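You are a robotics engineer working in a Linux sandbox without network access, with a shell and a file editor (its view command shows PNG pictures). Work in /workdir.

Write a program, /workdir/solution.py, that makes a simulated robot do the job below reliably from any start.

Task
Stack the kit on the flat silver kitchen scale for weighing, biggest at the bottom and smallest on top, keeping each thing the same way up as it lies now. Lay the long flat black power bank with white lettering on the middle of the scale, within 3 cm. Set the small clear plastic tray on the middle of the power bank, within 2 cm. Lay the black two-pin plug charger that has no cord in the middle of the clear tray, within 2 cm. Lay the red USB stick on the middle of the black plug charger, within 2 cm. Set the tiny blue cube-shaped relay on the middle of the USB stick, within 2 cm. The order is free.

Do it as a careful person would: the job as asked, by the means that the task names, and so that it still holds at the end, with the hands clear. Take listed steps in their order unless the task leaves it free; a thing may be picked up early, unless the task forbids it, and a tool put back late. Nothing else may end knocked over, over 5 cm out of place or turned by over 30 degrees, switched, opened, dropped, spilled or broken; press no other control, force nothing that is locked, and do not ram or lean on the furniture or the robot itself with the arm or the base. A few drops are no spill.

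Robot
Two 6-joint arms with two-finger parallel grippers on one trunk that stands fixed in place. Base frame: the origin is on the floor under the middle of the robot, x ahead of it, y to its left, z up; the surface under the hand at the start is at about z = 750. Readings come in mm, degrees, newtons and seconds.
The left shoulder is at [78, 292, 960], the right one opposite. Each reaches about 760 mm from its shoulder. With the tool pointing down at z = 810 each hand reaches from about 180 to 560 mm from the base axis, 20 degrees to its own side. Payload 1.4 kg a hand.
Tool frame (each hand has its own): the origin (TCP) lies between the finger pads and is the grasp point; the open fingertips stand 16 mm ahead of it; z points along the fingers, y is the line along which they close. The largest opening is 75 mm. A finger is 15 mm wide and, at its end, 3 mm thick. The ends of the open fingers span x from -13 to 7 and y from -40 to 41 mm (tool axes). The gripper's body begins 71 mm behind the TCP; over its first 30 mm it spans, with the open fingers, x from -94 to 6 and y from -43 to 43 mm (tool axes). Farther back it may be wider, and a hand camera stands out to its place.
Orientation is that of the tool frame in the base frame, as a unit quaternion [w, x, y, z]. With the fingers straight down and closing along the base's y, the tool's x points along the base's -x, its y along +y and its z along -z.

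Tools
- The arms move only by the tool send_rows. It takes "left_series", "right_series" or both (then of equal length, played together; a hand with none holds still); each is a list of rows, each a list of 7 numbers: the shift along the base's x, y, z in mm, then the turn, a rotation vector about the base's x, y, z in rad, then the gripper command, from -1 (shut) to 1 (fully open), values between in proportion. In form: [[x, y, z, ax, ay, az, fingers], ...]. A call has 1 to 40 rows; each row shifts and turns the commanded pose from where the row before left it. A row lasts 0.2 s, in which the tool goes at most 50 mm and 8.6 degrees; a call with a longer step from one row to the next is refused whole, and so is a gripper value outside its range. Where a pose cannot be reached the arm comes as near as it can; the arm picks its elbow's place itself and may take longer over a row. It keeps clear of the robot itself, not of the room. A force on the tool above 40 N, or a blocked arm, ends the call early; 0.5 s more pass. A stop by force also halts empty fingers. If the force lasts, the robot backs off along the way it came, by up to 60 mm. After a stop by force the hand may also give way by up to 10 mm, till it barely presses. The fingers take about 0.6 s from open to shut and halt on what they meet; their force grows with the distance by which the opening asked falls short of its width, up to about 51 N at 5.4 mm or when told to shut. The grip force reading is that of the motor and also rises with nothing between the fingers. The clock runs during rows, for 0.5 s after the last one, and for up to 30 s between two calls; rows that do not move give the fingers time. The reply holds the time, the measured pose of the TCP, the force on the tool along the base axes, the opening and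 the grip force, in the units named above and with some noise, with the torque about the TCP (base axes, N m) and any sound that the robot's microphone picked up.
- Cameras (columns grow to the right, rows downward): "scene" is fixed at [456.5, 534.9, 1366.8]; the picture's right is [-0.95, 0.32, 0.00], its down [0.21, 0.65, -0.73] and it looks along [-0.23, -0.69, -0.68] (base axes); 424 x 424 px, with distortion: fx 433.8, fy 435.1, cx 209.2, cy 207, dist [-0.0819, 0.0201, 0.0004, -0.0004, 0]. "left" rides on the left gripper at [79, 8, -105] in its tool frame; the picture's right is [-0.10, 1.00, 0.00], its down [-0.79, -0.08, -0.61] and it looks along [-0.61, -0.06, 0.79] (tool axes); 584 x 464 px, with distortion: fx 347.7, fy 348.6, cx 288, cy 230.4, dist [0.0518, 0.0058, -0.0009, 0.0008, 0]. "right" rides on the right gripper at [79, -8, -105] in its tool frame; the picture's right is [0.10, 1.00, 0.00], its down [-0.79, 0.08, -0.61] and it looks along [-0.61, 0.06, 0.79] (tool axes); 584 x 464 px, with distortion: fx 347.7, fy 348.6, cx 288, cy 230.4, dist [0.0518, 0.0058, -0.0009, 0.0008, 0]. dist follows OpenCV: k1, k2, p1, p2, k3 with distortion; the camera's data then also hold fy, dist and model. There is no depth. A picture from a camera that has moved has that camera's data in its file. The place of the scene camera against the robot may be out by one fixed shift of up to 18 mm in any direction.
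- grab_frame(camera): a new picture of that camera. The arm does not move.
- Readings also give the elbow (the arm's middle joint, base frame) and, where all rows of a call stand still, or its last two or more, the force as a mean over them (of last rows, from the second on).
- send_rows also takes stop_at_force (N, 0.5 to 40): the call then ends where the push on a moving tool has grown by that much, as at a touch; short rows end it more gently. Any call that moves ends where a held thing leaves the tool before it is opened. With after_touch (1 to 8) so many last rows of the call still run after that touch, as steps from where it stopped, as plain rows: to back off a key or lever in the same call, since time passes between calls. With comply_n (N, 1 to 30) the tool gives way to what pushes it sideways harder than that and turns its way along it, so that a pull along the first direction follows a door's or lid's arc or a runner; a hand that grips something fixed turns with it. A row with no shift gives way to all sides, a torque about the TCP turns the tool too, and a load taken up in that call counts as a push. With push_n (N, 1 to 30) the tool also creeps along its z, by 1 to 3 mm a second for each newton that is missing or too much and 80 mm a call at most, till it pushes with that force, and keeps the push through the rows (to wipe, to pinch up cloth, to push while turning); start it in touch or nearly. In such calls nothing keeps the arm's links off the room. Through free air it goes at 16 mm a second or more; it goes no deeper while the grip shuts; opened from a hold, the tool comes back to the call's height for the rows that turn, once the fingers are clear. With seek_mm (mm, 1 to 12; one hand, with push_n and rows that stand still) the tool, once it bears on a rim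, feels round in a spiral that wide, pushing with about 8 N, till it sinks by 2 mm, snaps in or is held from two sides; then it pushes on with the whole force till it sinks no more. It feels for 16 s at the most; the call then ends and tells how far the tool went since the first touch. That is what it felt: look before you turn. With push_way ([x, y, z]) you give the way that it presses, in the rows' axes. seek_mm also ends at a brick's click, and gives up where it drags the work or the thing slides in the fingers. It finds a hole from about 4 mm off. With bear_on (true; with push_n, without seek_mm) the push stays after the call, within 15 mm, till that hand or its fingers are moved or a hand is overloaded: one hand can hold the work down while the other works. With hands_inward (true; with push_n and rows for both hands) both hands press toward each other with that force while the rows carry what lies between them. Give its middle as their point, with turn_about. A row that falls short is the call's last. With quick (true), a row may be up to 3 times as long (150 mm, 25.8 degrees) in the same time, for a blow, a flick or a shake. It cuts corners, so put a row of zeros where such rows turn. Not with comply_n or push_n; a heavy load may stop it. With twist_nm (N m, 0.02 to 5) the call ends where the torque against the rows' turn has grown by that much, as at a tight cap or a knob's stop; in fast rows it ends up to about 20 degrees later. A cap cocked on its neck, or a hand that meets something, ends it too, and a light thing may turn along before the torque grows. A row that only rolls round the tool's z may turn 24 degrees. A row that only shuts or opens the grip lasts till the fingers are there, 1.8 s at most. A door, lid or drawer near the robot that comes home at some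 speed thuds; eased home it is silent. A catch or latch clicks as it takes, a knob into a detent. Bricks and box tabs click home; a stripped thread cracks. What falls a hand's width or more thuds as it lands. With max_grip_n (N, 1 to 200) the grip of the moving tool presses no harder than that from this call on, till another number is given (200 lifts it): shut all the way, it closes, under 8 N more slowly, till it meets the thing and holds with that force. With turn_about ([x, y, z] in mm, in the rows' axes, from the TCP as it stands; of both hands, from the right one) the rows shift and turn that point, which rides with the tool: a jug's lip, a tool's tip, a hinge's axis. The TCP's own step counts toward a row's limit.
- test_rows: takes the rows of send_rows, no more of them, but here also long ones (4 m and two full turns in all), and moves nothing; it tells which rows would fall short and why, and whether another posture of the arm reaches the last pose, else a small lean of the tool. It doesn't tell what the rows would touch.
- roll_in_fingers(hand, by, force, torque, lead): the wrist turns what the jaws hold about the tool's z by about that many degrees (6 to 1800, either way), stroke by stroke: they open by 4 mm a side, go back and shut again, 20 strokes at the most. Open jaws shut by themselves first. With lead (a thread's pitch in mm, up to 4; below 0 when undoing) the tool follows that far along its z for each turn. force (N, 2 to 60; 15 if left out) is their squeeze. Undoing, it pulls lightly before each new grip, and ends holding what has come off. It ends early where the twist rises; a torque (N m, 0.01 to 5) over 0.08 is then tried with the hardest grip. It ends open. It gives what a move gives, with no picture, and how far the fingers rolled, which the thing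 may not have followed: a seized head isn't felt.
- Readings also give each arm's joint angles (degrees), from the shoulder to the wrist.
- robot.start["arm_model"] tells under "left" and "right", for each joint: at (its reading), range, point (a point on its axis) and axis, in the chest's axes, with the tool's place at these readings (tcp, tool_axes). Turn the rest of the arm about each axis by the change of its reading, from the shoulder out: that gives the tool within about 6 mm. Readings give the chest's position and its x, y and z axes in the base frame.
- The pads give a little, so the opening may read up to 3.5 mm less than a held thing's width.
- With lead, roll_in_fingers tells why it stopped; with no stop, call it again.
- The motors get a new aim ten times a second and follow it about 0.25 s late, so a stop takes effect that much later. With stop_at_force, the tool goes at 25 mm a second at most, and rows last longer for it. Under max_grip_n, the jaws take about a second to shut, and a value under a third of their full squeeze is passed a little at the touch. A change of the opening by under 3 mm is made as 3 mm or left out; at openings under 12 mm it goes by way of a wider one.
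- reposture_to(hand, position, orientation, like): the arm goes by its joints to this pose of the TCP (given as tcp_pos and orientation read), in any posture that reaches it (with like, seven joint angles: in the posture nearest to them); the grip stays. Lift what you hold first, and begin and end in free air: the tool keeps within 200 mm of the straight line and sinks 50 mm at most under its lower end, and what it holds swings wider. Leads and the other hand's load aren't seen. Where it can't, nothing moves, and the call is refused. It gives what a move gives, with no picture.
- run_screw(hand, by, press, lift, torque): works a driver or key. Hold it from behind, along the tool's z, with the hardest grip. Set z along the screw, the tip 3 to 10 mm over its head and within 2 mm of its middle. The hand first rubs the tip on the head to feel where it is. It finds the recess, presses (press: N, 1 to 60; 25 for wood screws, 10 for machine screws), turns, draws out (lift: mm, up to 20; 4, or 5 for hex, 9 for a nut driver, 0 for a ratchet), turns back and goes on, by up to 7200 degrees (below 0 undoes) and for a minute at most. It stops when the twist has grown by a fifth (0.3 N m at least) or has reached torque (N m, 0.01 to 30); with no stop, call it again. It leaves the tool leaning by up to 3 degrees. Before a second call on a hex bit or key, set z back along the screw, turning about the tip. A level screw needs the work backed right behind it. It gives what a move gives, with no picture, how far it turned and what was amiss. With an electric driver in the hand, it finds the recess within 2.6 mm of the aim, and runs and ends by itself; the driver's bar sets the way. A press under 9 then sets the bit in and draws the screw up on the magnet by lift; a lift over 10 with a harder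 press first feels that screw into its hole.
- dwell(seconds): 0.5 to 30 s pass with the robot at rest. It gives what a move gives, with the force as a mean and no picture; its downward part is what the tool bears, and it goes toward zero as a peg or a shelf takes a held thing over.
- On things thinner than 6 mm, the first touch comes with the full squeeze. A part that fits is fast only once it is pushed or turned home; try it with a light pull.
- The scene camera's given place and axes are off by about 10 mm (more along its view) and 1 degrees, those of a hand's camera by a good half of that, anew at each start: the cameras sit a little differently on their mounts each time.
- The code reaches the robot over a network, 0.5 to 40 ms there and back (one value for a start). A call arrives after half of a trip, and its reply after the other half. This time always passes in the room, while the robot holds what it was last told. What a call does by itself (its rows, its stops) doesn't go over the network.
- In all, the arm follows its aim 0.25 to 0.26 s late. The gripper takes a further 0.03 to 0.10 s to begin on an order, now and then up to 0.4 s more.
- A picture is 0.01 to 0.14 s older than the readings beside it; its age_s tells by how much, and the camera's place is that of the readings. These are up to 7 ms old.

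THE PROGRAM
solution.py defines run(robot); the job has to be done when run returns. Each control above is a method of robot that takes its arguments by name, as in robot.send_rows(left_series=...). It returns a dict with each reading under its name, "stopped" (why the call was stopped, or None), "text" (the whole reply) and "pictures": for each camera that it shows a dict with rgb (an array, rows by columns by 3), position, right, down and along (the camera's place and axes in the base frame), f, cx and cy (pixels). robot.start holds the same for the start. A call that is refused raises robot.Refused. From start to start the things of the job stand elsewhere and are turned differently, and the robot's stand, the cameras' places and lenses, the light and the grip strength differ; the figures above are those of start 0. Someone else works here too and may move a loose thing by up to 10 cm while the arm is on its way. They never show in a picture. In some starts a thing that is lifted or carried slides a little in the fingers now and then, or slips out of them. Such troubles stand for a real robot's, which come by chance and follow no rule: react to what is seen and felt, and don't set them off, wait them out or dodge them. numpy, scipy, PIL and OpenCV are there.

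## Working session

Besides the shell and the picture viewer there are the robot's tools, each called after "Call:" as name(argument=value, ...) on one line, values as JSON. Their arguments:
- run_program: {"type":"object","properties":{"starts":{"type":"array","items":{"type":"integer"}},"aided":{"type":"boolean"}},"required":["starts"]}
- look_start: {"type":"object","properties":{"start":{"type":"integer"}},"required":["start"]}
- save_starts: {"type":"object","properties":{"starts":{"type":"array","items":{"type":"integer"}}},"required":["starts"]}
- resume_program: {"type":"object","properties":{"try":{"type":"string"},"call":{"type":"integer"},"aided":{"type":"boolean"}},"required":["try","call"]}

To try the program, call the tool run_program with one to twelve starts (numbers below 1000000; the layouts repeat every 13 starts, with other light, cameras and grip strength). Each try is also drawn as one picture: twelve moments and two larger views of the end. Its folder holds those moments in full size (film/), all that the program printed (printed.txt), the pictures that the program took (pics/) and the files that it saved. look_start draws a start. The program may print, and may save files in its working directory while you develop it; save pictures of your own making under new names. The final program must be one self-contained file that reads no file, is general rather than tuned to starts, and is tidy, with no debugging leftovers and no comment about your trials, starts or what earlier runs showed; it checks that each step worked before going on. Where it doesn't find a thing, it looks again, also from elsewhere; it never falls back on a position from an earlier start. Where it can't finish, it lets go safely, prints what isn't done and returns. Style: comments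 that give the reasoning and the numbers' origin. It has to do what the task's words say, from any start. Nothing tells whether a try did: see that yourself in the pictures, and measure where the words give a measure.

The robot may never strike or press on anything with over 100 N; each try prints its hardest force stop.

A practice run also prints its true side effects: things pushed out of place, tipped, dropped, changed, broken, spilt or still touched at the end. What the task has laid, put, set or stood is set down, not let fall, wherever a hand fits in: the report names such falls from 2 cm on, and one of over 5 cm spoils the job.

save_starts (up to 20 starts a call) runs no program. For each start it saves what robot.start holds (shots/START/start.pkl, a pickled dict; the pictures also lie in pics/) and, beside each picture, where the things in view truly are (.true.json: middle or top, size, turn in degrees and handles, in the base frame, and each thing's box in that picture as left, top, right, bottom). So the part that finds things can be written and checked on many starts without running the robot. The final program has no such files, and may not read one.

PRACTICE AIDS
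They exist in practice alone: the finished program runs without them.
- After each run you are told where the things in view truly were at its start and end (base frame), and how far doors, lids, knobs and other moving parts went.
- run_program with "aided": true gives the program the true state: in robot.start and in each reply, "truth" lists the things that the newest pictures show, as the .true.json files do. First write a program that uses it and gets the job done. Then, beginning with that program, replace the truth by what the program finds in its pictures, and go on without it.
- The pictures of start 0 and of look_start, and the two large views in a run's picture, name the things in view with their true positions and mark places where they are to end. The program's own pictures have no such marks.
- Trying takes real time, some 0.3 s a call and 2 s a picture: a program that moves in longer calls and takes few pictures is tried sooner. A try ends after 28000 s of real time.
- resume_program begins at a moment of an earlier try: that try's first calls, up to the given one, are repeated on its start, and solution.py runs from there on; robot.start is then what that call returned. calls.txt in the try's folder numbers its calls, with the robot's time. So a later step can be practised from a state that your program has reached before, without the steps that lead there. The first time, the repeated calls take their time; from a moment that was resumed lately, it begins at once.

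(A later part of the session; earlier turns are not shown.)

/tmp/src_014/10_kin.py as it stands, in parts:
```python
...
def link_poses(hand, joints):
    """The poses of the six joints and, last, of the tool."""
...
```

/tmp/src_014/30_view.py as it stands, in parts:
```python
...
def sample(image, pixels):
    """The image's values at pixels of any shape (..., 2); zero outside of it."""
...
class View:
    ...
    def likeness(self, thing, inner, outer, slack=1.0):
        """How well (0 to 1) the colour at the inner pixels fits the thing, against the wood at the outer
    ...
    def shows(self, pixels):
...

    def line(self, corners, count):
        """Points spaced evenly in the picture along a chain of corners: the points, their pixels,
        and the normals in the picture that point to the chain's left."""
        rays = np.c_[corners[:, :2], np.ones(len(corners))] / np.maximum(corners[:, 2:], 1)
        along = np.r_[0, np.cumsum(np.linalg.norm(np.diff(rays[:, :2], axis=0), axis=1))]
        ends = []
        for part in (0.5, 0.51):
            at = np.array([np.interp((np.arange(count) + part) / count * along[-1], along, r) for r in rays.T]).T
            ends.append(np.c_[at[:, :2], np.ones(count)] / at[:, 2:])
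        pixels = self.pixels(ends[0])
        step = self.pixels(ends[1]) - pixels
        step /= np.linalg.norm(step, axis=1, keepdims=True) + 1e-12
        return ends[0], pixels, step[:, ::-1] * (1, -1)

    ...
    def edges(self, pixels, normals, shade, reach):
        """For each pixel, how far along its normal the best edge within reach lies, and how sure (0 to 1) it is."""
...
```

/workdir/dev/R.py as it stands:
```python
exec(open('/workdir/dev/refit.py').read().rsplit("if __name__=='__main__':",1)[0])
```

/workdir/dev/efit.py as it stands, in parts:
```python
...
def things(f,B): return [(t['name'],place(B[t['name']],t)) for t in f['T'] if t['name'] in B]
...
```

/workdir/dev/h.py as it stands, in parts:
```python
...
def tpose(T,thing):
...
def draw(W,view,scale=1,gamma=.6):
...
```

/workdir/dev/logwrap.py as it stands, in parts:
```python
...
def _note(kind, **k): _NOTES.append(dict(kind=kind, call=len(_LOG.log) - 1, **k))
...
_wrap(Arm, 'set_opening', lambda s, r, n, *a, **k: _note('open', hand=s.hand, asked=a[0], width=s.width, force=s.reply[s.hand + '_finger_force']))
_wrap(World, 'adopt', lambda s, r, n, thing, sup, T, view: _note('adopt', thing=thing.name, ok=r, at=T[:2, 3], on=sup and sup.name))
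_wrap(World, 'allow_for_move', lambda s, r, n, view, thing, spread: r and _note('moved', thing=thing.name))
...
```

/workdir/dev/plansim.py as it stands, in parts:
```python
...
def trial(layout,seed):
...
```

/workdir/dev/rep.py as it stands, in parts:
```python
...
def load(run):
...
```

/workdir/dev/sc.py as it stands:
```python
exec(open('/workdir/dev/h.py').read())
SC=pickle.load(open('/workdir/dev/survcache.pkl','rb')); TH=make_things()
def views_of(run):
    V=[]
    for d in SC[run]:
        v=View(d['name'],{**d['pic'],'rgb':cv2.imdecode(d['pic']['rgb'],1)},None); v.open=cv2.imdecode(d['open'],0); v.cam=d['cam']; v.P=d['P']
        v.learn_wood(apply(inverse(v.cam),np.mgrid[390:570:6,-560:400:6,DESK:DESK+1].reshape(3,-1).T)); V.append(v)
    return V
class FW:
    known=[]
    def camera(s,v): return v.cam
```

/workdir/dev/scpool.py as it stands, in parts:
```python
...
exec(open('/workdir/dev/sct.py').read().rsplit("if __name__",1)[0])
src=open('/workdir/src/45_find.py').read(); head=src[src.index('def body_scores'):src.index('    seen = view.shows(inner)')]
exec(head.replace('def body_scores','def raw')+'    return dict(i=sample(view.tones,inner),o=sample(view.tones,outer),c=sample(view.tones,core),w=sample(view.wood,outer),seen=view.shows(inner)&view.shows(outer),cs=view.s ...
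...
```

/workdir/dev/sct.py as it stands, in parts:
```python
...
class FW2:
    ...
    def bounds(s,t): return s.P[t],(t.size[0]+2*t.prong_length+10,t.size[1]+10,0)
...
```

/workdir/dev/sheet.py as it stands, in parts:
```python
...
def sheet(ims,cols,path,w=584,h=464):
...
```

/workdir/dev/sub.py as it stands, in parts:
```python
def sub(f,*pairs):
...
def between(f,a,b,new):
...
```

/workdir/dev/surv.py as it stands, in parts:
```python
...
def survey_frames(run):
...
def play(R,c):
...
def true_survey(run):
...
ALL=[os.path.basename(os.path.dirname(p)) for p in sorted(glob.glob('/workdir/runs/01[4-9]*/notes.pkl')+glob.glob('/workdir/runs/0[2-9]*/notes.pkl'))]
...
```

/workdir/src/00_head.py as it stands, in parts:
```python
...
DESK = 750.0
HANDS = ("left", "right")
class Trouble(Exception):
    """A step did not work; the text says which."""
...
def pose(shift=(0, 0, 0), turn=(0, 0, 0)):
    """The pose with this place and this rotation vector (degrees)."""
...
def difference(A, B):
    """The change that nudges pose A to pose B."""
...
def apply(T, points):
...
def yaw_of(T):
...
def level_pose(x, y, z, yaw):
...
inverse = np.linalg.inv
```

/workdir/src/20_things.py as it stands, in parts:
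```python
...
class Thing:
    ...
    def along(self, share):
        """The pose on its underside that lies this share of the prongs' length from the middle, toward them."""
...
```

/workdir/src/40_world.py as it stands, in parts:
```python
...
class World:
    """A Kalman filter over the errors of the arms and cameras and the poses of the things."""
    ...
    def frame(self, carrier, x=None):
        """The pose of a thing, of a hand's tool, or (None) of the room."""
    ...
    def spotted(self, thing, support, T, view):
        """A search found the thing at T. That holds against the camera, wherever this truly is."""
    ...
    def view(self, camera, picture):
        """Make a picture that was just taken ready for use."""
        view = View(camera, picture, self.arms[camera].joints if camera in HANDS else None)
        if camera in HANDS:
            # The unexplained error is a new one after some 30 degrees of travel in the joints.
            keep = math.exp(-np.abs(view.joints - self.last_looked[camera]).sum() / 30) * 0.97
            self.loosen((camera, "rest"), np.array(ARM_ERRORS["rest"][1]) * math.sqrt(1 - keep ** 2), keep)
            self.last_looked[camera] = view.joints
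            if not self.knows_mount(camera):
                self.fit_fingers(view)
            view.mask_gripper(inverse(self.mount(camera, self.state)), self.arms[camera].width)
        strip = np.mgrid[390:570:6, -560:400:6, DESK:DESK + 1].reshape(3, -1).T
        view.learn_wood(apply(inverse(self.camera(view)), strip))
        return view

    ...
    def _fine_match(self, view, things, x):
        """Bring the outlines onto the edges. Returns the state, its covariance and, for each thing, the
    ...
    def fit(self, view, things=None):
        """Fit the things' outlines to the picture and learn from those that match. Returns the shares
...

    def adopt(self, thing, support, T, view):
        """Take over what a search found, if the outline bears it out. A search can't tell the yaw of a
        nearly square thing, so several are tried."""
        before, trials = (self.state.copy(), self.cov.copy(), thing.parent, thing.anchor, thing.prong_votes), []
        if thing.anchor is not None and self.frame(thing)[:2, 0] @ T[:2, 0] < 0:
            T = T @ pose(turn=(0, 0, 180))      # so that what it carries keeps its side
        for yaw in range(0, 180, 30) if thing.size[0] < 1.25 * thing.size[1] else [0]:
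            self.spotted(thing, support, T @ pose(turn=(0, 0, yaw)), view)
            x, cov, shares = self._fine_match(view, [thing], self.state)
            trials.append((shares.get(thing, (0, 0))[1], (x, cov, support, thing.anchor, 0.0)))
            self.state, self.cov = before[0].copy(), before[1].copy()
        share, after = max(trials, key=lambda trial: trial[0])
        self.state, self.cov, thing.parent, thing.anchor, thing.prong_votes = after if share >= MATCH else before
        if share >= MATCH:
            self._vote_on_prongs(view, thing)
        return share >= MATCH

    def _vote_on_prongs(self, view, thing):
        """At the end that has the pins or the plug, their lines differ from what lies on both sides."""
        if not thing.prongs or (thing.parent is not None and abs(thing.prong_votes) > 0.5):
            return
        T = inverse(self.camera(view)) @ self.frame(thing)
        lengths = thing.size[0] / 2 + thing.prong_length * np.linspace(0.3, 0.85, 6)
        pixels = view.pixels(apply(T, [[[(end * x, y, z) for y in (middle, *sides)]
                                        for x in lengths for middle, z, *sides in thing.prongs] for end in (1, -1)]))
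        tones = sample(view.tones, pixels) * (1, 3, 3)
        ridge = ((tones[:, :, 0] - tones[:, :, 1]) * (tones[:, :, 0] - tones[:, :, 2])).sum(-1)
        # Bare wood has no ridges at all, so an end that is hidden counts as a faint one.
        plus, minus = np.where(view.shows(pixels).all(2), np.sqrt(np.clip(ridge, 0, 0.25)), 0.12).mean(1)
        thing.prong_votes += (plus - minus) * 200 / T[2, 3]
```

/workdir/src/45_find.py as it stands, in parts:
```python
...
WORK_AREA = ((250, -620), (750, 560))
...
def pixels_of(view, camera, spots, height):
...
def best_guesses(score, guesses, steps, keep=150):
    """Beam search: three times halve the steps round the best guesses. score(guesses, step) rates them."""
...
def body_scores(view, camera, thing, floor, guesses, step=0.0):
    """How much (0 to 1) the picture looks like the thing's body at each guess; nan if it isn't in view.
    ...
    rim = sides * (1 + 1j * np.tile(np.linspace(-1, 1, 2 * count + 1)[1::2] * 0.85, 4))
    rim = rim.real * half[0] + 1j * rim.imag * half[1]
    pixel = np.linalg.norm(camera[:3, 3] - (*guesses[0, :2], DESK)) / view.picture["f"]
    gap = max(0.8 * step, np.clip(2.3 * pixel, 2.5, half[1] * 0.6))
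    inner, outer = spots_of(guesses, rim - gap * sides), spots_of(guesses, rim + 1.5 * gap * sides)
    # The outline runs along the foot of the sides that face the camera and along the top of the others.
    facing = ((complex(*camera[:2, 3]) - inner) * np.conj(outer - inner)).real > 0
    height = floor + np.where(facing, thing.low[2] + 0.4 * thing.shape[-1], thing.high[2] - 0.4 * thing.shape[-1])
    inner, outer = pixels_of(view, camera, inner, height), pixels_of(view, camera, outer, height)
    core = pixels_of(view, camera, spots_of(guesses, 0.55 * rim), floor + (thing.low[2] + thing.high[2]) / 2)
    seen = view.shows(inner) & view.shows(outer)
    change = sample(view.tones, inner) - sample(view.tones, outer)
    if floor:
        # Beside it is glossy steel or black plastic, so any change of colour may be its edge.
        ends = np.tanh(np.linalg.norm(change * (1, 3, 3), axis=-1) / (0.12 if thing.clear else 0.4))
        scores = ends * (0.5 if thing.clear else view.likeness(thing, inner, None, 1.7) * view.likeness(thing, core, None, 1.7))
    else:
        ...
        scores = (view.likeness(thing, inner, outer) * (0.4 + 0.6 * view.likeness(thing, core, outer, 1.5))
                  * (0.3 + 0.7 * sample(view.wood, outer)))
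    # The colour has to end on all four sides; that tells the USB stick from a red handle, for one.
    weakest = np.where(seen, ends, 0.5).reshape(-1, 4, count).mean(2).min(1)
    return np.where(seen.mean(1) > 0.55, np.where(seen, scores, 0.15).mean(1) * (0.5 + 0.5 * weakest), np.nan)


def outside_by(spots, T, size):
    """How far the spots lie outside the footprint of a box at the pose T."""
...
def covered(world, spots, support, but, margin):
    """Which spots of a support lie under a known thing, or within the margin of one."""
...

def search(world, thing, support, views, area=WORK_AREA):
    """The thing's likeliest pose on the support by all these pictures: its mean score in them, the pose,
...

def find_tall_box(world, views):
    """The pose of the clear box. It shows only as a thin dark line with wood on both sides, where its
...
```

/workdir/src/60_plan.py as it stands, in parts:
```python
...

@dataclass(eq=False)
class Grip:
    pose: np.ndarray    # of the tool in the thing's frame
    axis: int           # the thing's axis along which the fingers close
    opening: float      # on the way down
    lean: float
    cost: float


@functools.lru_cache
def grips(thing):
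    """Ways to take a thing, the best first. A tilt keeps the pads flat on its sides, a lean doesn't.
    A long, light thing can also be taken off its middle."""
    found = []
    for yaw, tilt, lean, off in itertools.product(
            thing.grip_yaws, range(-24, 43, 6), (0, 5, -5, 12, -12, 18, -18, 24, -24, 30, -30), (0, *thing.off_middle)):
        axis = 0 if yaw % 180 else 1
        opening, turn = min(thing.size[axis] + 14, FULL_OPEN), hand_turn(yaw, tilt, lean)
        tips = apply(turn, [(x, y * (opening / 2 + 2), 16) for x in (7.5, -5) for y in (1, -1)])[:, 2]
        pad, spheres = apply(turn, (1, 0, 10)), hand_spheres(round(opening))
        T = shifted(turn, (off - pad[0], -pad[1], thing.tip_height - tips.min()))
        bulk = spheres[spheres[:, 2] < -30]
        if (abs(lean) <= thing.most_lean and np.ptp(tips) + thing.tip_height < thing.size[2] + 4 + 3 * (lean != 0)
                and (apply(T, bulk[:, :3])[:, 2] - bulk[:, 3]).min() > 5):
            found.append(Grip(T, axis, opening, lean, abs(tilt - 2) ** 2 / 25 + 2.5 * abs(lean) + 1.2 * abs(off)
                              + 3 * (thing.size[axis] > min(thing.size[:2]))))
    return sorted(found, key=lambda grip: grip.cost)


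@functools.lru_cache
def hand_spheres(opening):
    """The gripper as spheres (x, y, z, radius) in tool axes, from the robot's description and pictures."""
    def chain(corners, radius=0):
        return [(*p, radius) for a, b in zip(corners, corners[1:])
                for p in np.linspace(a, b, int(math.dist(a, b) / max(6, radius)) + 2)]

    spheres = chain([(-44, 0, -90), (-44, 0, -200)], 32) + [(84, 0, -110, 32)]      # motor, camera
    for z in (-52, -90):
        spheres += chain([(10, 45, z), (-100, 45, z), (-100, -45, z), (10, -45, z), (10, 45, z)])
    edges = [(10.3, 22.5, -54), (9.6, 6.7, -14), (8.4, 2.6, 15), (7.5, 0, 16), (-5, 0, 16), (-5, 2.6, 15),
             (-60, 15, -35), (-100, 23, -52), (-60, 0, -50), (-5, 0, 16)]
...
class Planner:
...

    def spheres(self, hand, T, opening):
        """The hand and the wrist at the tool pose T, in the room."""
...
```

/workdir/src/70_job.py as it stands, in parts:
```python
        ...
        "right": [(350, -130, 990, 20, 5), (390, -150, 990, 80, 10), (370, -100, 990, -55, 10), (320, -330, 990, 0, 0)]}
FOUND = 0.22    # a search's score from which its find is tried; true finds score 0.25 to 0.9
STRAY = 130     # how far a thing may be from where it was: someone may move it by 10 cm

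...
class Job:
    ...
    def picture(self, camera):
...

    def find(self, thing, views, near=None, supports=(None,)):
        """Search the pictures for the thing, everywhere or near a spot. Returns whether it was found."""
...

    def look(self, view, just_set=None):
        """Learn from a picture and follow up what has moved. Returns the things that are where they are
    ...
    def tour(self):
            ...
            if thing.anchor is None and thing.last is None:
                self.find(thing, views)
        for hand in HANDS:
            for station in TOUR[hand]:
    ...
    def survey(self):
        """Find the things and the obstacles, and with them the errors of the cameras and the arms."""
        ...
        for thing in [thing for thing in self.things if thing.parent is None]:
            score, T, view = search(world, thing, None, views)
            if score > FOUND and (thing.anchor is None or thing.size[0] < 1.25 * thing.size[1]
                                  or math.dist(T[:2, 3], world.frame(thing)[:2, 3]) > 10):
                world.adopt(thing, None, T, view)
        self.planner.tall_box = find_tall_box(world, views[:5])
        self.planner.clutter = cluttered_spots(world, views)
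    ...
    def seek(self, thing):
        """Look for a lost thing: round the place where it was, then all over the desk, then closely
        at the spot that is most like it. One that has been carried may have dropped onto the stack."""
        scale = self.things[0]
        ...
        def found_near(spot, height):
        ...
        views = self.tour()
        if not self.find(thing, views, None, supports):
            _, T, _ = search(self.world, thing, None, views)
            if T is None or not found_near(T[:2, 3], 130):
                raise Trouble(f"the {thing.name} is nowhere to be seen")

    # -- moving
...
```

```bash
cd /workdir; export OMP_NUM_THREADS=1; cat dev/h.py dev/refit.py | head -120; python - <<'E'
exec(open('/workdir/dev/sc.py').read())
print(list(SC))
V=views_of('016_start51')
ims=[]
for v in V[:1]+V[5:9]+V[1:2]:
    rgb=v.picture['rgb']; im=(255*np.clip(rgb/np.percentile(rgb,99),0,1)**.7).astype(np.uint8)
    ims.append(cv2.resize(im,(584,464)))
sheet(ims,3,'/workdir/view/s.png',584,464)
E
```

```text
import sys,glob,json,pickle,time,os; sys.path.insert(0,'/workdir/dev')
from sheet import *
exec(''.join(open(f).read() for f in sorted(glob.glob('/workdir/src/[0-9]*.py'))))
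np.set_printoptions(precision=2,suppress=True,linewidth=200)
TN={'kitchen scale':('kitchen scale',90),'power bank':('power bank',90),'clear tray':('small clear tray',0),'plug charger':('plug charger',0),'USB stick':('usb stick',0),'relay':('relay',0)}
def truth_of(s): 
    T={}
    for c in('scene','left','right'):
        for t in json.load(open(f'/workdir/shots/{s}/pics/000_{c}.true.json'))['things']: T[t['name']]=t
    return T
def tpose(T,thing):
    n,a=TN[thing.name]; t=T[n]; return level_pose(t['centre'][0],t['centre'][1],t['foot_top_z'][0],t['yaw']+a)@pose((-thing.prong_length/2,0,0))
class Fake:
    def __init__(s,st): s.start=st
def setup(st):
    arms={h:Arm(Fake(st),h) for h in HANDS}; return arms,World(st,arms)
def draw(W,view,scale=1,gamma=.6):
    im=(255*(view.picture['rgb']/255.)**gamma).astype(np.uint8); im=cv2.resize(im,None,fx=scale,fy=scale,interpolation=cv2.INTER_CUBIC)
    for t,(px,n,m,sh) in W._outlines(view,W.known,W.state).items():
        for u in px: cv2.circle(im,(int((u[0]+.5)*scale),int((u[1]+.5)*scale)),0 if scale<1.5 else 1,(0,255,0),-1)
    cs,_=cv2.findContours(cv2.resize(view.open,None,fx=scale,fy=scale,interpolation=cv2.INTER_NEAREST),cv2.RETR_LIST,cv2.CHAIN_APPROX_SIMPLE); cv2.drawContours(im,cs,-1,(90,90,255),1)
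    return im
SURV=(15,17,19,20,21,22,23,24,25,26,29,31)
exec(open('/workdir/dev/rep.py').read().split("if __name__")[0])
def restore(W,snap):
    W.state=snap['state'].copy(); c=snap['cov'].astype(float); w,v=np.linalg.eigh((c+c.T)/2); W.cov=(v*np.maximum(w,1e-7))@v.T; by={t.name:t for t in W.things}
    for t,(p,a,vt) in zip(W.things,snap['things']): t.parent=by.get(p,p); t.anchor=a; t.prong_votes=vt
class Rep:
    def __init__(s,run):
        s.d,s.N=load(run); s.L,F=logframes(s.d+'/log.pkl'); s.F={f['i']:f for f in F}; s.arms,s.W=setup(s.L[0][2])
    def at(s,c,which='before'):
        n=[n for n in s.N if n['kind']=='fit' and n['call']==c][0]
        o=[o for k,_,o in s.L[:c] if k in('send_rows','start')][-1]
        for a in s.arms.values(): a.reply=o
        restore(s.W,n[which]); f=s.F[c]; v=s.W.view(f['cam'],f['p']); restore(s.W,n[which]); return n,v
    def calls(s): return sorted({n['call'] for n in s.N if n['kind']=='fit'})
def overlay(W,v,rep,crop=None,w=584,label=''):
    rgb=v.picture['rgb']; im=(255*np.clip(rgb/np.percentile(rgb,99),0,1)**.7).astype(np.uint8); x0,y0,x1,y1=crop or (0,0,*rgb.shape[1::-1]); s=w/(x1-x0)
    im=cv2.resize(im[y0:y1,x0:x1],None,fx=s,fy=s,interpolation=cv2.INTER_CUBIC)
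    for t,(px,*_) in W._outlines(v,W.known,W.state).items():
        for u in px[::max(1,len(px)//40)]: cv2.circle(im,(int((u[0]+.5-x0)*s),int((u[1]+.5-y0)*s)),1,(0,255,0) if rep.get(t,(0,0))[1]>=.5 else (255,0,255),-1)
    cv2.putText(im,label,(4,16),0,.55,(255,255,0),1); return im
if __name__=='__main__':
    a=sys.argv[1:]; ims=[]; show=eval(a[1]) if len(a)>1 else []; kw=eval('dict(%s)'%(a[2] if len(a)>2 else '')); cols=kw.pop('cols',3)
    for run in a[0].split(','):
        R=Rep(run); line=run+' '
        for c in show or R.calls():
            n,v=R.at(c); t=time.time(); rep=R.W.fit(v)
            line+='[%d '%c+' '.join('%s%d>%d'%(t.name[:2],100*n['report'].get(t.name,(0,0))[1],100*m) for t,(s,m) in rep.items() if s>.3)+'] '
            if show: ims.append(overlay(R.W,v,rep,label=str(c),**kw))
        print(line,'g%.2f t%.1f'%(v.grain,time.time()-t))
    if ims: sheet(ims,cols,'/workdir/view/s.png',ims[0].shape[1],max(i.shape[0] for i in ims))
['014_start1', '014_start2', '014_start21', '014_start25', '014_start4', '014_start6', '015_start10', '015_start11', '015_start3', '015_start5', '015_start6', '015_start7', '015_start9', '016_start41', '016_start43', '016_start45', '016_start47', '016_start51', '016_start52', '016_start53', '016_start54', '016_start56', '016_start58']
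```

View /workdir/view/s.png

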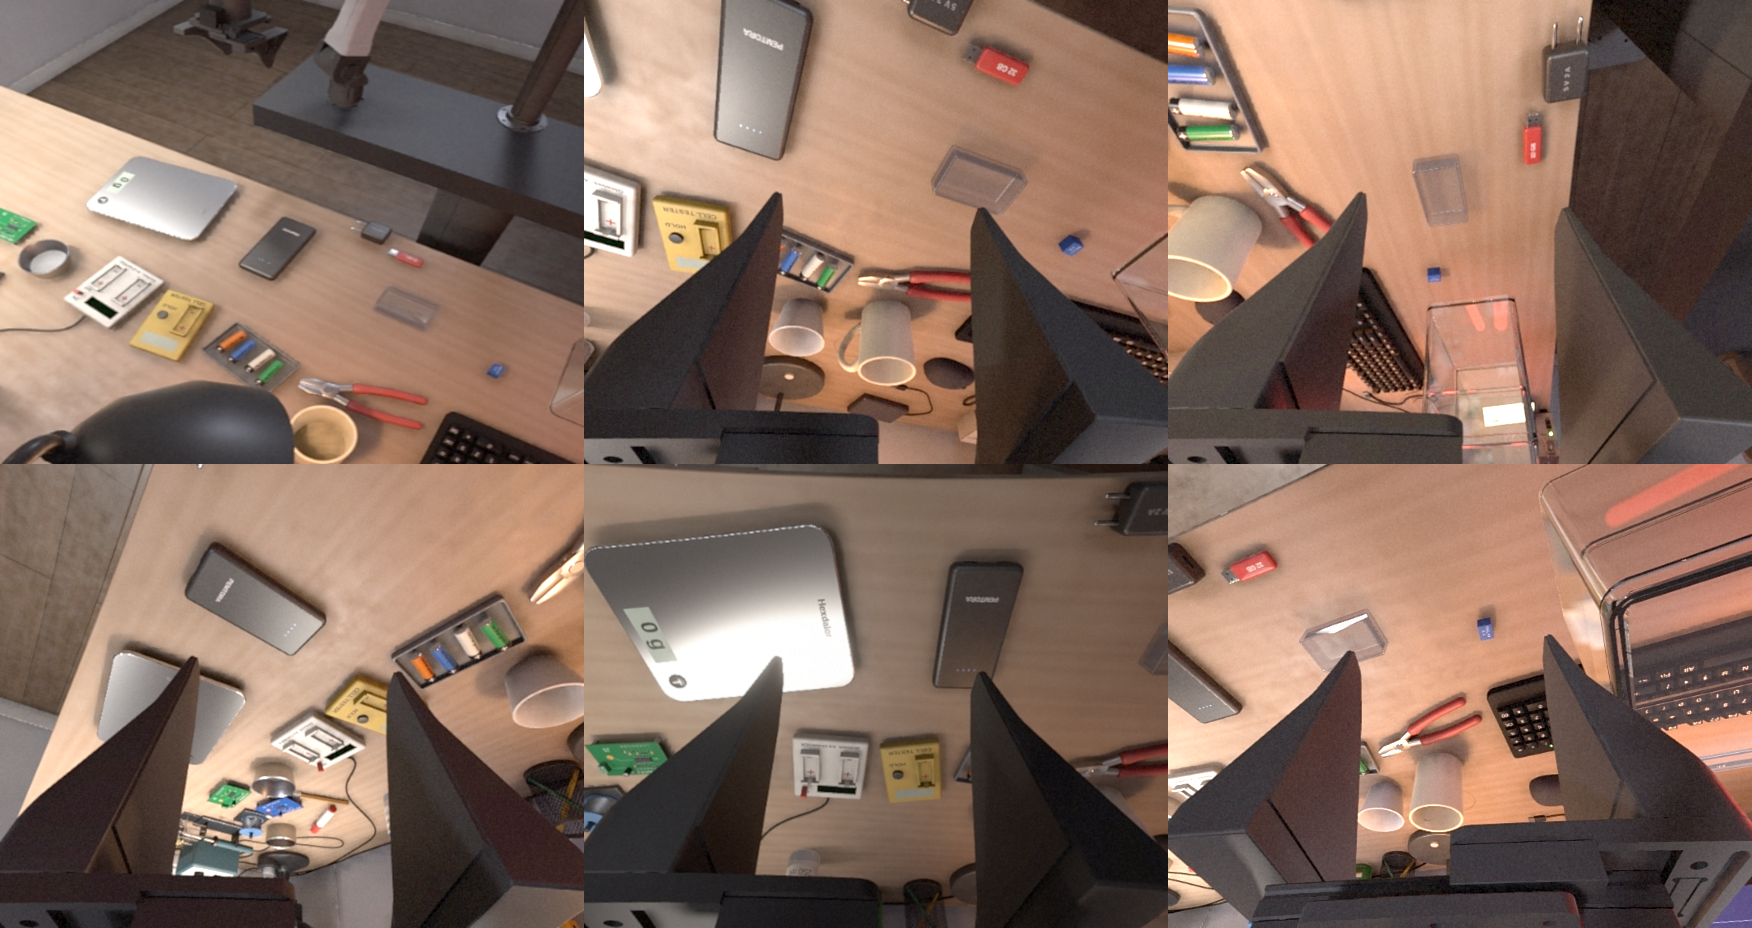

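```bash
cd /workdir; export OMP_NUM_THREADS=1; cp -r src src_016; cat dev/sub.py; python - <<'E'
exec(open('/workdir/dev/sub.py').read())
between('45_find.py','def search(world','def find_tall_box','''@dataclass
class Find:
    score: float        # by colour: the mean over the pictures that show the place
    pose: np.ndarray
    support: Thing      # None for the desk
    view: View          # the picture that shows it best


def search(world, thing, support, views, area=WORK_AREA):
    """The thing's likeliest places on the support by all these pictures: up to four finds, the best first."""
    length, width, _ = thing.size
    step = np.clip(width / 5, 4, 12 if support is None else 5)
    turns = math.ceil(math.pi * length / 2.6 / step)       # so that the ends move little more than a step
    places = np.mgrid[area[0][0]:area[1][0]:step, area[0][1]:area[1][1]:step].reshape(2, -1).T
    places = places[~covered(world, places @ (1, 1j), support, thing, width / 4)]
    floor = 0.0
    if support:
        floor = world.frame(support)[2, 3] + support.deck - DESK
        places = places[outside_by(places @ (1, 1j), *world.bounds(support)) < 4]
    cameras, found = [world.camera(view) for view in views], []
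    for view, camera in zip(views, cameras) if len(places) else ():
        pixels = pixels_of(view, camera, places @ (1, 1j), floor + (thing.low[2] + thing.high[2]) / 2)
        seen = view.shows(pixels)
        if seen.any():
            # Only the places whose colour is most like the thing's are worth trying at every yaw.
            likely = places[seen][np.argsort(-view.likeness(thing, pixels[seen], None, 5))[:3000]]
            guesses = np.c_[np.repeat(likely, turns, 0), np.tile(np.arange(turns) * 180 / turns, len(likely))]
            found.append(best_guesses(lambda g, s: np.nan_to_num(body_scores(view, camera, thing, floor, g, s)),
                                      guesses, np.array([step, step, 180 / turns]))[0])
    if not found:
        return []
    guesses, finds = np.concatenate(found), []
    scores = np.array([body_scores(view, camera, thing, floor, guesses) for view, camera in zip(views, cameras)])
    for best in np.argsort(-np.nansum(scores - 0.12, axis=0))[:600]:
        (x, y, yaw), own = guesses[best], scores[:, best]
        if len(finds) < 4 and np.isfinite(own).any() and all(math.dist((x, y), f.pose[:2, 3]) > width for f in finds):
            nearness = np.nan_to_num(own / [math.dist(c[:2, 3], (x, y)) + c[2, 3] - DESK for c in cameras])
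            finds.append(Find(np.nanmean(own), level_pose(x, y, DESK + floor, yaw), support, views[nearness.argmax()]))
    return finds


''')
E
cat > dev/cand.py <<'E'
"""Candidates (colour score, edge share, error) in logged surveys with true-calibrated cameras."""
exec(open('/workdir/dev/surv.py').read())
def share_of(W,t,f,views=()):
    before=(W.state.copy(),W.cov.copy(),t.parent,t.anchor); best=(0,None)
    for yaw in range(0,180,30) if t.size[0]<1.25*t.size[1] else [0]:
        W.spotted(t,None,f.pose@pose(turn=(0,0,yaw)),f.view); x,cov,sh=W._fine_match(f.view,[t],W.state); s=sh.get(t,(0,0))[1]
        if s>best[0]: best=(s,(x,cov,t.anchor))
        W.state,W.cov=before[0].copy(),before[1].copy()
    others=[]
    if best[1] and len(views)>1:
        W.state,W.cov,t.anchor=best[1]
        for v in views:
            if v is not f.view:
                sh=W._fine_match(v,[t],W.state)[2].get(t)
                if sh and sh[0]>.6: others.append(sh[1])
    W.state,W.cov,t.parent,t.anchor=before; return best[0],others
if __name__=='__main__':
  out=[]
  for run in ALL[int(sys.argv[1])::2]:
    R,W,V,T=true_survey(run); P={t:W.frame(t) for t in W.things}
    for t in W.things[1:]:
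        keep=(t.anchor,W.state.copy(),W.cov.copy())
        for stage,vs in (('scene',V[:1]),('multi',V[:9]),('hand',V[1:2]),('hand',V[5:6])):
            for k,f in enumerate(search(W,t,None,vs)):
                if f.score>.08: out.append((run,t.name,stage,k,f.score,*share_of(W,t,f,vs),math.dist(f.pose[:2,3],P[t][:2,3]),f.pose[:2,3]))
        t.anchor,W.state,W.cov=keep
    pickle.dump(out,open(f'/workdir/dev/cand{sys.argv[1]}.pkl','wb'))
E
(timeout 560 python dev/cand.py 0 & timeout 560 python dev/cand.py 1; wait); python -c "
import pickle
for i in (0,1): d=pickle.load(open(f'/workdir/dev/cand{i}.pkl','rb')); print(len(d),len({r[0] for r in d}))"
```

```text
def sub(f,*pairs):
    s=open('/workdir/src/'+f).read()
    for a,b in zip(pairs[::2],pairs[1::2]):
        assert s.count(a)==1,(f,a,s.count(a)); s=s.replace(a,b)
    open('/workdir/src/'+f,'w').write(s)
def between(f,a,b,new):
    s=open('/workdir/src/'+f).read(); i=s.index(a); j=s.index(b,i) if b else len(s)
    open('/workdir/src/'+f,'w').write(s[:i]+new+s[j:])Traceback (most recent call last):
  File "/workdir/dev/cand.py", line 2, in <module>
    exec(open('/workdir/dev/surv.py').read())
    ~~~~^^^^^^^^^^^^^^^^^^^^^^^^^^^^^^^^^^^^^
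  File "<string>", line 23, in <module>
  File "<string>", line 14, in true_survey
  File "<string>", line 4, in survey_frames
  File "<string>", line 7, in __init__
  File "<string>", line 3, in load
IndexError: list index out of range
Traceback (most recent call last):
  File "/workdir/dev/cand.py", line 2, in <module>
    exec(open('/workdir/dev/surv.py').read())
    ~~~~^^^^^^^^^^^^^^^^^^^^^^^^^^^^^^^^^^^^^
  File "<string>", line 23, in <module>
  File "<string>", line 14, in true_survey
  File "<string>", line 4, in survey_frames
  File "<string>", line 7, in __init__
  File "<string>", line 3, in load
IndexError: list index out of range
Traceback (most recent call last):
  File "<string>", line 3, in <module>
    for i in (0,1): d=pickle.load(open(f'/workdir/dev/cand{i}.pkl','rb')); print(len(d),len({r[0] for r in d}))
                                  ~~~~^^^^^^^^^^^^^^^^^^^^^^^^^^^^^^^^^^
FileNotFoundError: [Errno 2] No such file or directory: '/workdir/dev/cand0.pkl'
```

```bash
cd /workdir; export OMP_NUM_THREADS=1; sed -i "s|exec(open('/workdir/dev/surv.py').read())|exec(open('/workdir/dev/surv.py').read().split('if __name__')[0])|" dev/cand.py; time (timeout 570 python dev/cand.py 0 & timeout 570 python dev/cand.py 1; wait); python -c "
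import pickle
for i in (0,1): d=pickle.load(open(f'/workdir/dev/cand{i}.pkl','rb')); print(len(d),len({r[0] for r in d}))"
```

```text
229 9
219 8
real	9m30.016s
user	18m37.016s
sys	0m6.976s
```

```bash
cd /workdir; export OMP_NUM_THREADS=1; cat > dev/candrep.py <<'E'
import pickle,numpy as np,collections
np.set_printoptions(precision=2,suppress=True,linewidth=200)
D=sum([pickle.load(open(f'/workdir/dev/cand{i}.pkl','rb')) for i in (0,1)],[])
for name in ('power bank','clear tray','plug charger','USB stick','relay'):
  print(name)
  for st in ('scene','hand','multi'):
    R=[r for r in D if r[1]==name and r[2]==st]
    f=lambda r:'%d/%d'%(r[4]*100,r[5]*100)+('/%d'%(100*np.mean(r[6])) if r[6] else '')
    T=sorted([r for r in R if r[7]<15],key=lambda r:r[4]*(r[5]-.3)); F=sorted([r for r in R if r[7]>=25],key=lambda r:-r[4]*(r[5]-.3))
    print('  ',st,'true n%d'%len(T),*[f(r)+'#%d'%r[3] for r in T[:5]],'| false n%d'%len(F),*[f(r)+'@%d,%d'%tuple(r[8]) for r in F[:5]])
E
python dev/candrep.py
```

```text
power bank
   scene true n16 43/99#0 54/99#0 56/99#0 57/99#0 58/99#0 | false n1 29/69@641,418
   hand true n26 17/95#0 19/95#0 20/98#1 22/97#1 25/96#0 | false n55 32/69@619,-47 27/74@619,8 24/75@617,49 20/83@622,71 22/78@622,70
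   multi true n17 22/98/88#0 26/99/97#0 27/99/97#0 29/96/98#0 29/98/98#0 | false n16 19/90/63@619,50 18/95/70@620,-147 19/73/49@670,-2 19/72/71@722,1 18/72/64@670,50
clear tray
   scene true n17 52/80#0 51/85#0 63/76#0 60/80#0 66/78#0 | false n0
   hand true n28 23/38#0 51/39#0 32/68#0 39/64#0 30/73#0 | false n13 13/71@515,448 9/59@708,23 10/50@683,-27 9/49@671,63 12/45@615,-93
   multi true n17 44/69/80#0 47/73/84#0 47/73/83#0 41/82/73#0 42/83/91#0 | false n0
plug charger
   scene true n14 25/88#0 33/82#0 40/81#0 40/81#0 33/94#0 | false n10 31/73@737,-33 27/69@639,-33 24/73@719,366 26/68@629,370 25/68@612,7
   hand true n32 23/96#1 26/89#0 24/97#0 30/86#0 32/85#0 | false n16 27/77@669,163 29/71@616,58 27/72@596,27 25/74@546,24 25/72@596,25
   multi true n17 24/65/92#0 29/93/85#0 32/92/94#0 32/93/86#0 34/93/94#0 | false n7 18/69/44@598,-30 14/77/50@669,163 16/72/58@547,24 18/61/60@596,-30 12/64/46@595,-161
USB stick
   scene true n17 30/87#0 47/92#0 44/97#0 48/95#0 48/96#0 | false n0
   hand true n24 24/84#0 26/83#0 31/80#0 29/84#0 27/90#0 | false n10 21/86@544,231 19/82@626,187 17/88@611,217 24/61@561,223 18/61@578,223
   multi true n17 43/87/95#0 38/95/94#0 42/97/94#0 45/96/91#0 56/84/90#0 | false n5 16/86/70@624,186 20/62/62@574,233 16/56/53@613,171 21/47/49@524,181 21/46/52@609,223
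relay
   scene true n17 21/88#0 34/99#0 55/91#0 52/99#0 52/99#0 | false n0
   hand true n22 9/53#0 8/72#1 32/98#0 41/99#0 45/99#0 | false n9 22/75@631,-6 22/71@631,-6 20/70@625,-54 19/71@634,-6 16/74@675,0
   multi true n17 47/96/90#0 47/96/98#0 47/97/98#0 51/98/94#0 52/98/94#0 | false n4 16/74@745,-462 10/78/62@728,-6 9/84/52@735,-12 9/80/60@735,-13
```

```bash
cd /workdir; export OMP_NUM_THREADS=1; python - <<'E'
exec(open('/workdir/dev/sub.py').read())
sub('45_find.py','''    view: View          # the picture that shows it best
''','''    views: list         # up to three pictures that show it, the best first
''','''            finds.append(Find(np.nanmean(own), level_pose(x, y, DESK + floor, yaw), support, views[nearness.argmax()]))
''','''            showing = [views[i] for i in np.argsort(-nearness)[:3] if nearness[i] >= 0.2 * nearness.max()]
            finds.append(Find(np.nanmean(own), level_pose(x, y, DESK + floor, yaw), support, showing))
''')
between('40_world.py','    def adopt(','    def _vote_on_prongs','''    def _try_find(self, thing, find):
        """Put the thing where a search found it and fit it to the find's pictures. Returns the share of its
        outline that lies on edges. A search can't tell the yaw of a nearly square thing, so several are tried."""
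        T, (view, *others) = find.pose, find.views
        if thing.anchor is not None and self.frame(thing)[:2, 0] @ T[:2, 0] < 0:
            T = T @ pose(turn=(0, 0, 180))      # so that what it carries keeps its side
        before, trials = self._saved(thing), []
        for yaw in range(0, 180, 30) if thing.size[0] < 1.25 * thing.size[1] else [0]:
            self._restore(thing, before)
            self.spotted(thing, find.support, T @ pose(turn=(0, 0, yaw)), view)
            self.state, self.cov, shares = self._fine_match(view, [thing], self.state)
            trials.append((shares.get(thing, (1e-3, 0)), self._saved(thing)))
        first, best = max(trials, key=lambda trial: trial[0][1])
        self._restore(thing, best)
        seen, matched = zip(first, *[self._fine_match(view, [thing], self.state)[2].get(thing, (0, 0)) for view in others])
        return np.average(matched, weights=seen)

    def adopt(self, thing, finds, least):
        """Take over the find with the highest merit, if that is above the least. The merit joins colour and
        outline, since either alone is as good on the keyboard as on a true thing in bad light."""
        before, best, after = self._saved(thing), None, None
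        for find in sorted(finds, key=lambda find: -find.score):
            # Clutter has edges everywhere. The outlines of the tray, and of what lies on the stack, are fainter.
            chance = 0.4 if thing.clear or find.support else 0.55
            if find.score * (1 - chance) > least:
                merit = find.score * (self._try_find(thing, find) - chance)
                if merit > least:
                    least, best, after = merit, find, self._saved(thing)
                self._restore(thing, before)
        if best:
            self._restore(thing, after)
            thing.prong_votes = 0.0
            self._vote_on_prongs(best.views[0], thing)
            for view in best.views[1:]:
                self.fit(view, [thing])
        return bool(best)

    def _saved(self, thing):
        return self.state.copy(), self.cov.copy(), thing.parent, thing.anchor

    def _restore(self, thing, saved):
        self.state, self.cov, thing.parent, thing.anchor = saved[0].copy(), saved[1].copy(), *saved[2:]

''')
sub('70_job.py','''FOUND = 0.22    # a search's score from which its find is tried; true finds score 0.25 to 0.9
''','''FOUND = 0.06    # the merit a find needs: clutter reaches this at the most, true things mostly 0.1 to 0.3
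''')
between('70_job.py','    def find(self','    def look(','''    def find(self, thing, views, near=None, supports=(None,), least=FOUND):
        """Search the pictures for the thing, everywhere or near a spot. Returns whether it was found."""
        area = WORK_AREA if near is None else (near - STRAY, near + STRAY)
        finds = [find for support in supports for find in search(self.world, thing, support, views, area)]
        if near is not None and self.surveyed and (thing.anchor is not None or thing.last is not None):
            # What has strayed lies where the desk was bare before.
            finds = [find for find in finds if find.support or self.planner.is_bare(find.pose, thing.size)]
        return self.world.adopt(thing, finds, least)

''')
sub('70_job.py','''                self.find(thing, views)
        for hand''','''                self.find(thing, views, least=1.5 * FOUND)      # the cameras' errors are learnt from these
        for hand''','''            score, T, view = search(world, thing, None, views)
            if score > FOUND and (thing.anchor is None or thing.size[0] < 1.25 * thing.size[1]
                                  or math.dist(T[:2, 3], world.frame(thing)[:2, 3]) > 10):
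                world.adopt(thing, None, T, view)
''','''            finds = search(world, thing, None, views)
            if finds and (thing.anchor is None or thing.size[0] < 1.25 * thing.size[1]
                          or math.dist(finds[0].pose[:2, 3], world.frame(thing)[:2, 3]) > 10):
                world.adopt(thing, finds, 0.8 * FOUND)
''','''        if not self.find(thing, views, None, supports):
            _, T, _ = search(self.world, thing, None, views)
            if T is None or not found_near(T[:2, 3], 130):
                raise Trouble(f"the {thing.name} is nowhere to be seen")
''','''        if not (self.find(thing, views, None, supports)
                or any(found_near(find.pose[:2, 3], 130) for find in search(self.world, thing, None, views)[:2])):
            raise Trouble(f"the {thing.name} is nowhere to be seen")
''',"at the spot that is most like it.","at the spots that are most like it.")
sub('60_plan.py','''    def spheres(self, hand, T, opening):''','''    def is_bare(self, T, size):
        """Whether the better part of this footprint is free of clutter. There is a spot every 25 mm2."""
        return 25 * np.sum(outside_by(self.clutter, T, size) <= 0) < 0.5 * size[0] * size[1]

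    def spheres(self, hand, T, opening):''')
sub('../dev/logwrap.py',"lambda s, r, n, thing, sup, T, view: _note('adopt', thing=thing.name, ok=r, at=T[:2, 3], on=sup and sup.name))","lambda s, r, n, thing, finds, least: _note('adopt', thing=thing.name, ok=r, at=r and s.frame(thing)[:2, 3], on=r and thing.parent and thing.parent.name))\n_wrap(World, '_try_find', lambda s, r, n, thing, f: _note('try', thing=thing.name, score=f.score, share=r, at=f.pose[:3, 3], n=len(f.views)))")
E
cat > dev/resurv.py <<'E'
"""Replay Job.survey on logged replies."""
exec(open('/workdir/dev/surv.py').read().split('if __name__')[0])
class Replay:
    class Refused(Exception): pass
    def __init__(s,R,aug=None):
        s.R=R; s.start=R.L[0][2]; s.i=0; s.aug=aug
    def send_rows(s,**k):
        s.i+=1; assert s.R.L[s.i][0]=='send_rows'; return s.R.L[s.i][2]
    def grab_frame(s,camera):
        s.i+=1; f=s.R.F[s.i]; assert f['cam']==camera; p=f['p']
        return {'pictures':{camera:{**p,'rgb':s.aug(p['rgb'],camera)} if s.aug else p}}
LOG=[]; _t=World._try_find
def _tf(W,t,f):
    r=_t(W,t,f); LOG.append((t,f.score,r,f.pose[:2,3],len(f.views))); return r
World._try_find=_tf
if __name__=='__main__':
  for run in eval(sys.argv[1]):
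    R,calls,T=survey_frames(run); del LOG[:]; t0=time.time(); J=Job(Replay(R)); J.survey(); W=J.world; line=run
    E={t:difference(tpose(T,t),W.frame(t)) for t in W.known}; off=np.median([e[3:5] for e in E.values()],axis=0)
    for t in W.things:
        if t not in E: line+=' %s-LOST'%t.name[:2]; continue
        e=np.linalg.norm(E[t][3:5]-off); dy=(yaw_of(W.frame(t)@t.along(1)@pose(turn=(0,0,0 if t.prong_votes>=0 else 180)))-yaw_of(tpose(T,t)))
        per=360 if t.prongs else 180; dy=(dy+per/2)%per-per/2
        if e>4 or abs(dy)>4: line+=' %s e%.0f y%.0f'%(t.name[:2],e,dy)
    for t,s,sh,p,n in LOG:
        m=s*(sh-(.4 if t.clear else .55)); ok=math.dist(p,tpose(T,t)[:2,3])<45
        if (ok and m<.1) or (not ok and m>.035): line+=' [%s%s%d %.0f/%.0f=%.3f]'%(t.name[:2],'+' if ok else '-FALSE',n,100*s,100*sh,m)
    print(line,'off',off.round(),'%ds'%(time.time()-t0),flush=True)
E
time (timeout 570 python dev/resurv.py "ALL[::-2]" > /tmp/a.txt 2>&1 & timeout 570 python dev/resurv.py "ALL[-2::-2]" > /tmp/b.txt 2>&1; wait); cat /tmp/a.txt /tmp/b.txt
```

```text
016_start58 [pl+1 21/84=0.062] off [-3.  5.] 31s
016_start54 [pl-FALSE1 26/70=0.039] off [-5. -1.] 33s
016_start52 off [-4.  2.] 30s
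016_start47 off [-7. -1.] 29s
016_start43 [pl+1 34/82=0.090] off [1. 1.] 31s
015_start9 off [1. 3.] 29s
015_start6 re e1 y12 off [-4.  4.] 28s
015_start3 off [-1. -1.] 28s
015_start10 off [ 1. -0.] 29s
014_start4 [ki-FALSE1 70/98=0.303] [pl+1 22/69=0.032] off [-6. -4.] 29s
014_start21 off [-1. -0.] 29s
014_start1 ki e4 y0 off [2. 1.] 19s
016_start56 ki e5 y-0 off [-1. -3.] 33s
016_start53 off [1. 1.] 33s
016_start51 ki e5 y-1 [pl-FALSE1 26/70=0.038] [pl-FALSE1 21/74=0.039] [pl+2 22/79=0.053] off [1. 2.] 38s
016_start45 [pl-FALSE1 31/67=0.039] off [-3. -2.] 28s
016_start41 ki e5 y1 [ki+1 24/58=0.008] [po-FALSE1 29/70=0.044] [pl-FALSE1 24/75=0.049] [re+1 22/90=0.076] [ki+3 24/93=0.094] [po+3 24/94=0.091] off [-4.  4.] 30s
015_start7 off [1. 3.] 32s
015_start5 off [-2. -2.] 29s
015_start11 off [-2. -1.] 28s
014_start6 re e1 y11 off [-5.  4.] 25s
014_start25 ki e4 y-1 [pl+1 26/88=0.086] [pl+3 22/81=0.059] off [-1.  2.] 33s
014_start2 off [-2.  1.] 28s
real	6m0.200s
user	11m27.251s
sys	0m12.005s
```

```bash
cd /workdir; export OMP_NUM_THREADS=1; python - <<'E'
exec(open('/workdir/dev/sc.py').read())
V=views_of('016_start41')
ims=[]
for v in V[:1]+V[1:2]+V[5:9]:
    rgb=v.picture['rgb']; im=(255*np.clip(rgb/np.percentile(rgb,99),0,1)**.7).astype(np.uint8)
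    ims.append(cv2.resize(im,(500,400)))
    print(v.camera,[ '%.2f'%body_scores(v,v.cam,t,0.,np.array([[*P[:2,3],yaw_of(P)]]))[0] for t,P in zip(TH,v.P)], v.wood_tone)
print([P[:2,3].round() for P in v.P])
sheet(ims,3,'/workdir/view/s.png',500,400)
E
```

```text
scene ['0.25', '0.12', '0.50', '0.15', '0.27', '0.15'] [ 4.61  0.25 -0.24]
left ['nan', '0.21', '0.29', '0.39', '0.60', '0.59'] [ 4.63  0.3  -0.26]
right ['0.25', 'nan', 'nan', '0.42', 'nan', 'nan'] [ 4.39  0.23 -0.19]
right ['nan', '0.28', '0.49', '0.58', '0.63', 'nan'] [ 4.13  0.28 -0.24]
right ['0.52', 'nan', 'nan', 'nan', 'nan', 'nan'] [ 4.93  0.18 -0.18]
right ['0.31', 'nan', 'nan', 'nan', 'nan', 'nan'] [ 4.94  0.17 -0.18]
[array([ 447., -156.]), array([529.,  56.]), array([488., 214.]), array([371., 115.]), array([403., 277.]), array([427., 424.])]
```

View /workdir/view/s.png

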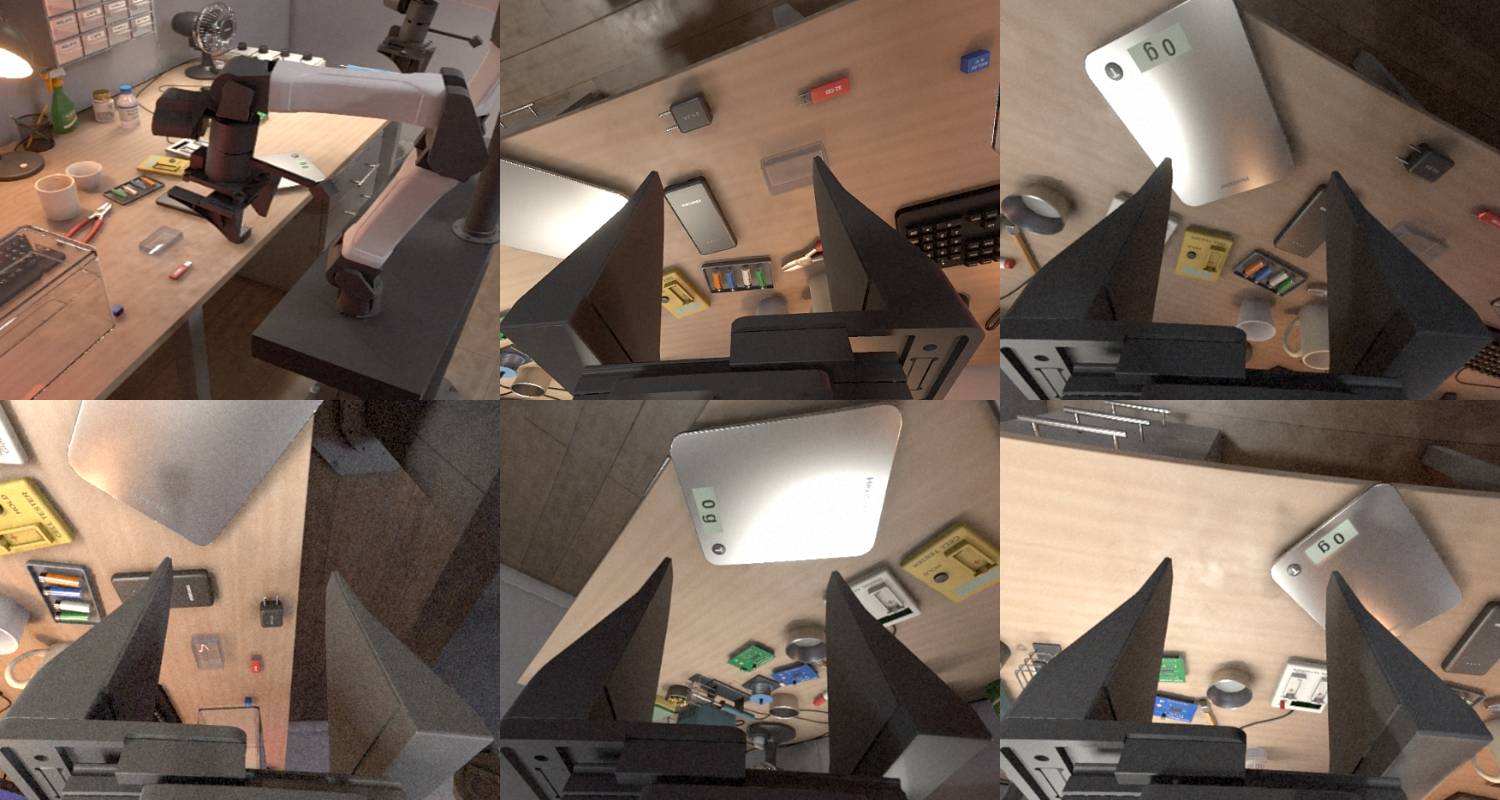

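```bash
cd /workdir; export OMP_NUM_THREADS=1; python - <<'E'
exec(open('/workdir/dev/sub.py').read())
sub('30_view.py','''    def line(self, corners, count):''','''    def mask_balls(self, middles, radius):
        for middle, pixel in zip(middles, self.pixels(middles)):
            if middle[2] > radius:
                cv2.circle(self.open, pixel.astype(int).tolist(), int(self.picture["f"] * radius / middle[2]), 0, -1)

    def line(self, corners, count):''')
sub('40_world.py','''        strip = np.mgrid[390:570:6''','''        else:
            # The arms are some 90 mm thick, and a hand with its camera is 200 mm wide.
            for hand in HANDS:
                *links, tool = (inverse(self.camera(view)) @ T for T in link_poses(hand, self.arms[hand].joints))
                view.mask_balls(np.linspace([T[:3, 3] for T in links[:4]], [T[:3, 3] for T in links[1:5]], 8).reshape(-1, 3), 45)
                view.mask_balls(apply(tool, [(-55, 0, -75), (-45, 0, -150), (10, 0, -70), (80, 0, -110), (0, 0, -25)]), 50)
        strip = np.mgrid[390:570:6''')
sub('45_find.py','''    inner, outer = pixels_of(view, camera, inner, height), pixels_of(view, camera, outer, height)
''','''    # Near the desk's front edge, what lies beyond the side toward the robot may be the dark floor.
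    brink = (outer.real < 380) & ((inner - outer).real > 0.6 * np.abs(inner - outer))
    inner, outer = pixels_of(view, camera, inner, height), pixels_of(view, camera, outer, height)
''','''                  * (0.3 + 0.7 * sample(view.wood, outer)))
''','''                  * (0.3 + 0.7 * sample(view.wood, outer)))
        brink &= sample(view.wood, outer) < 0.3
        ends[brink], scores[brink] = 0.8, 0.5 * view.likeness(thing, inner[brink], None, 1.5)
''')
E
python - <<'E'
exec(open('/workdir/dev/surv.py').read().split('if __name__')[0])
ims=[]
for run in ('016_start41','016_start51','016_start58'):
    R,calls,T=survey_frames(run); v=play(R,calls[0]); ims.append(draw(R.W,v))
sheet(ims,3,'/workdir/view/s.png',424,424)
E
(timeout 570 python dev/resurv.py "['016_start41','016_start51','016_start58','014_start4']" > /tmp/a.txt 2>&1 & timeout 570 python dev/resurv.py "['014_start25','016_start54','016_start45','016_start43']" > /tmp/b.txt 2>&1; wait); cat /tmp/a.txt /tmp/b.txt
```

```text
016_start41 ki e5 y-0 [po-FALSE1 29/70=0.045] [re+1 23/90=0.079] [po+3 22/98=0.093] off [-5.  3.] 20s
016_start51 ki e5 y-1 [pl+2 30/79=0.074] off [1. 2.] 22s
016_start58 off [-2.  5.] 21s
014_start4 [ki-FALSE1 70/98=0.303] [pl+1 32/69=0.044] [pl-FALSE1 30/71=0.048] [pl-FALSE1 28/71=0.043] off [-6. -4.] 23s
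014_start25 ki e4 y-1 [pl+3 26/81=0.068] off [-1.  2.] 22s
016_start54 off [-5. -1.] 20s
016_start45 [pl-FALSE1 39/75=0.080] off [-3. -1.] 20s
016_start43 off [2. 1.] 23sTraceback (most recent call last):
  File "<stdin>", line 4, in <module>
  File "<string>", line 19, in draw
  File "<string>", line 577, in _outlines
  File "<string>", line 472, in linearised
    return _wrapfunc(a, 'transpose', axes)
    return _wrapit(obj, method, *args, **kwds)
    result = getattr(arr, method)(*args, **kwds)
ValueError: axes don't match array
```

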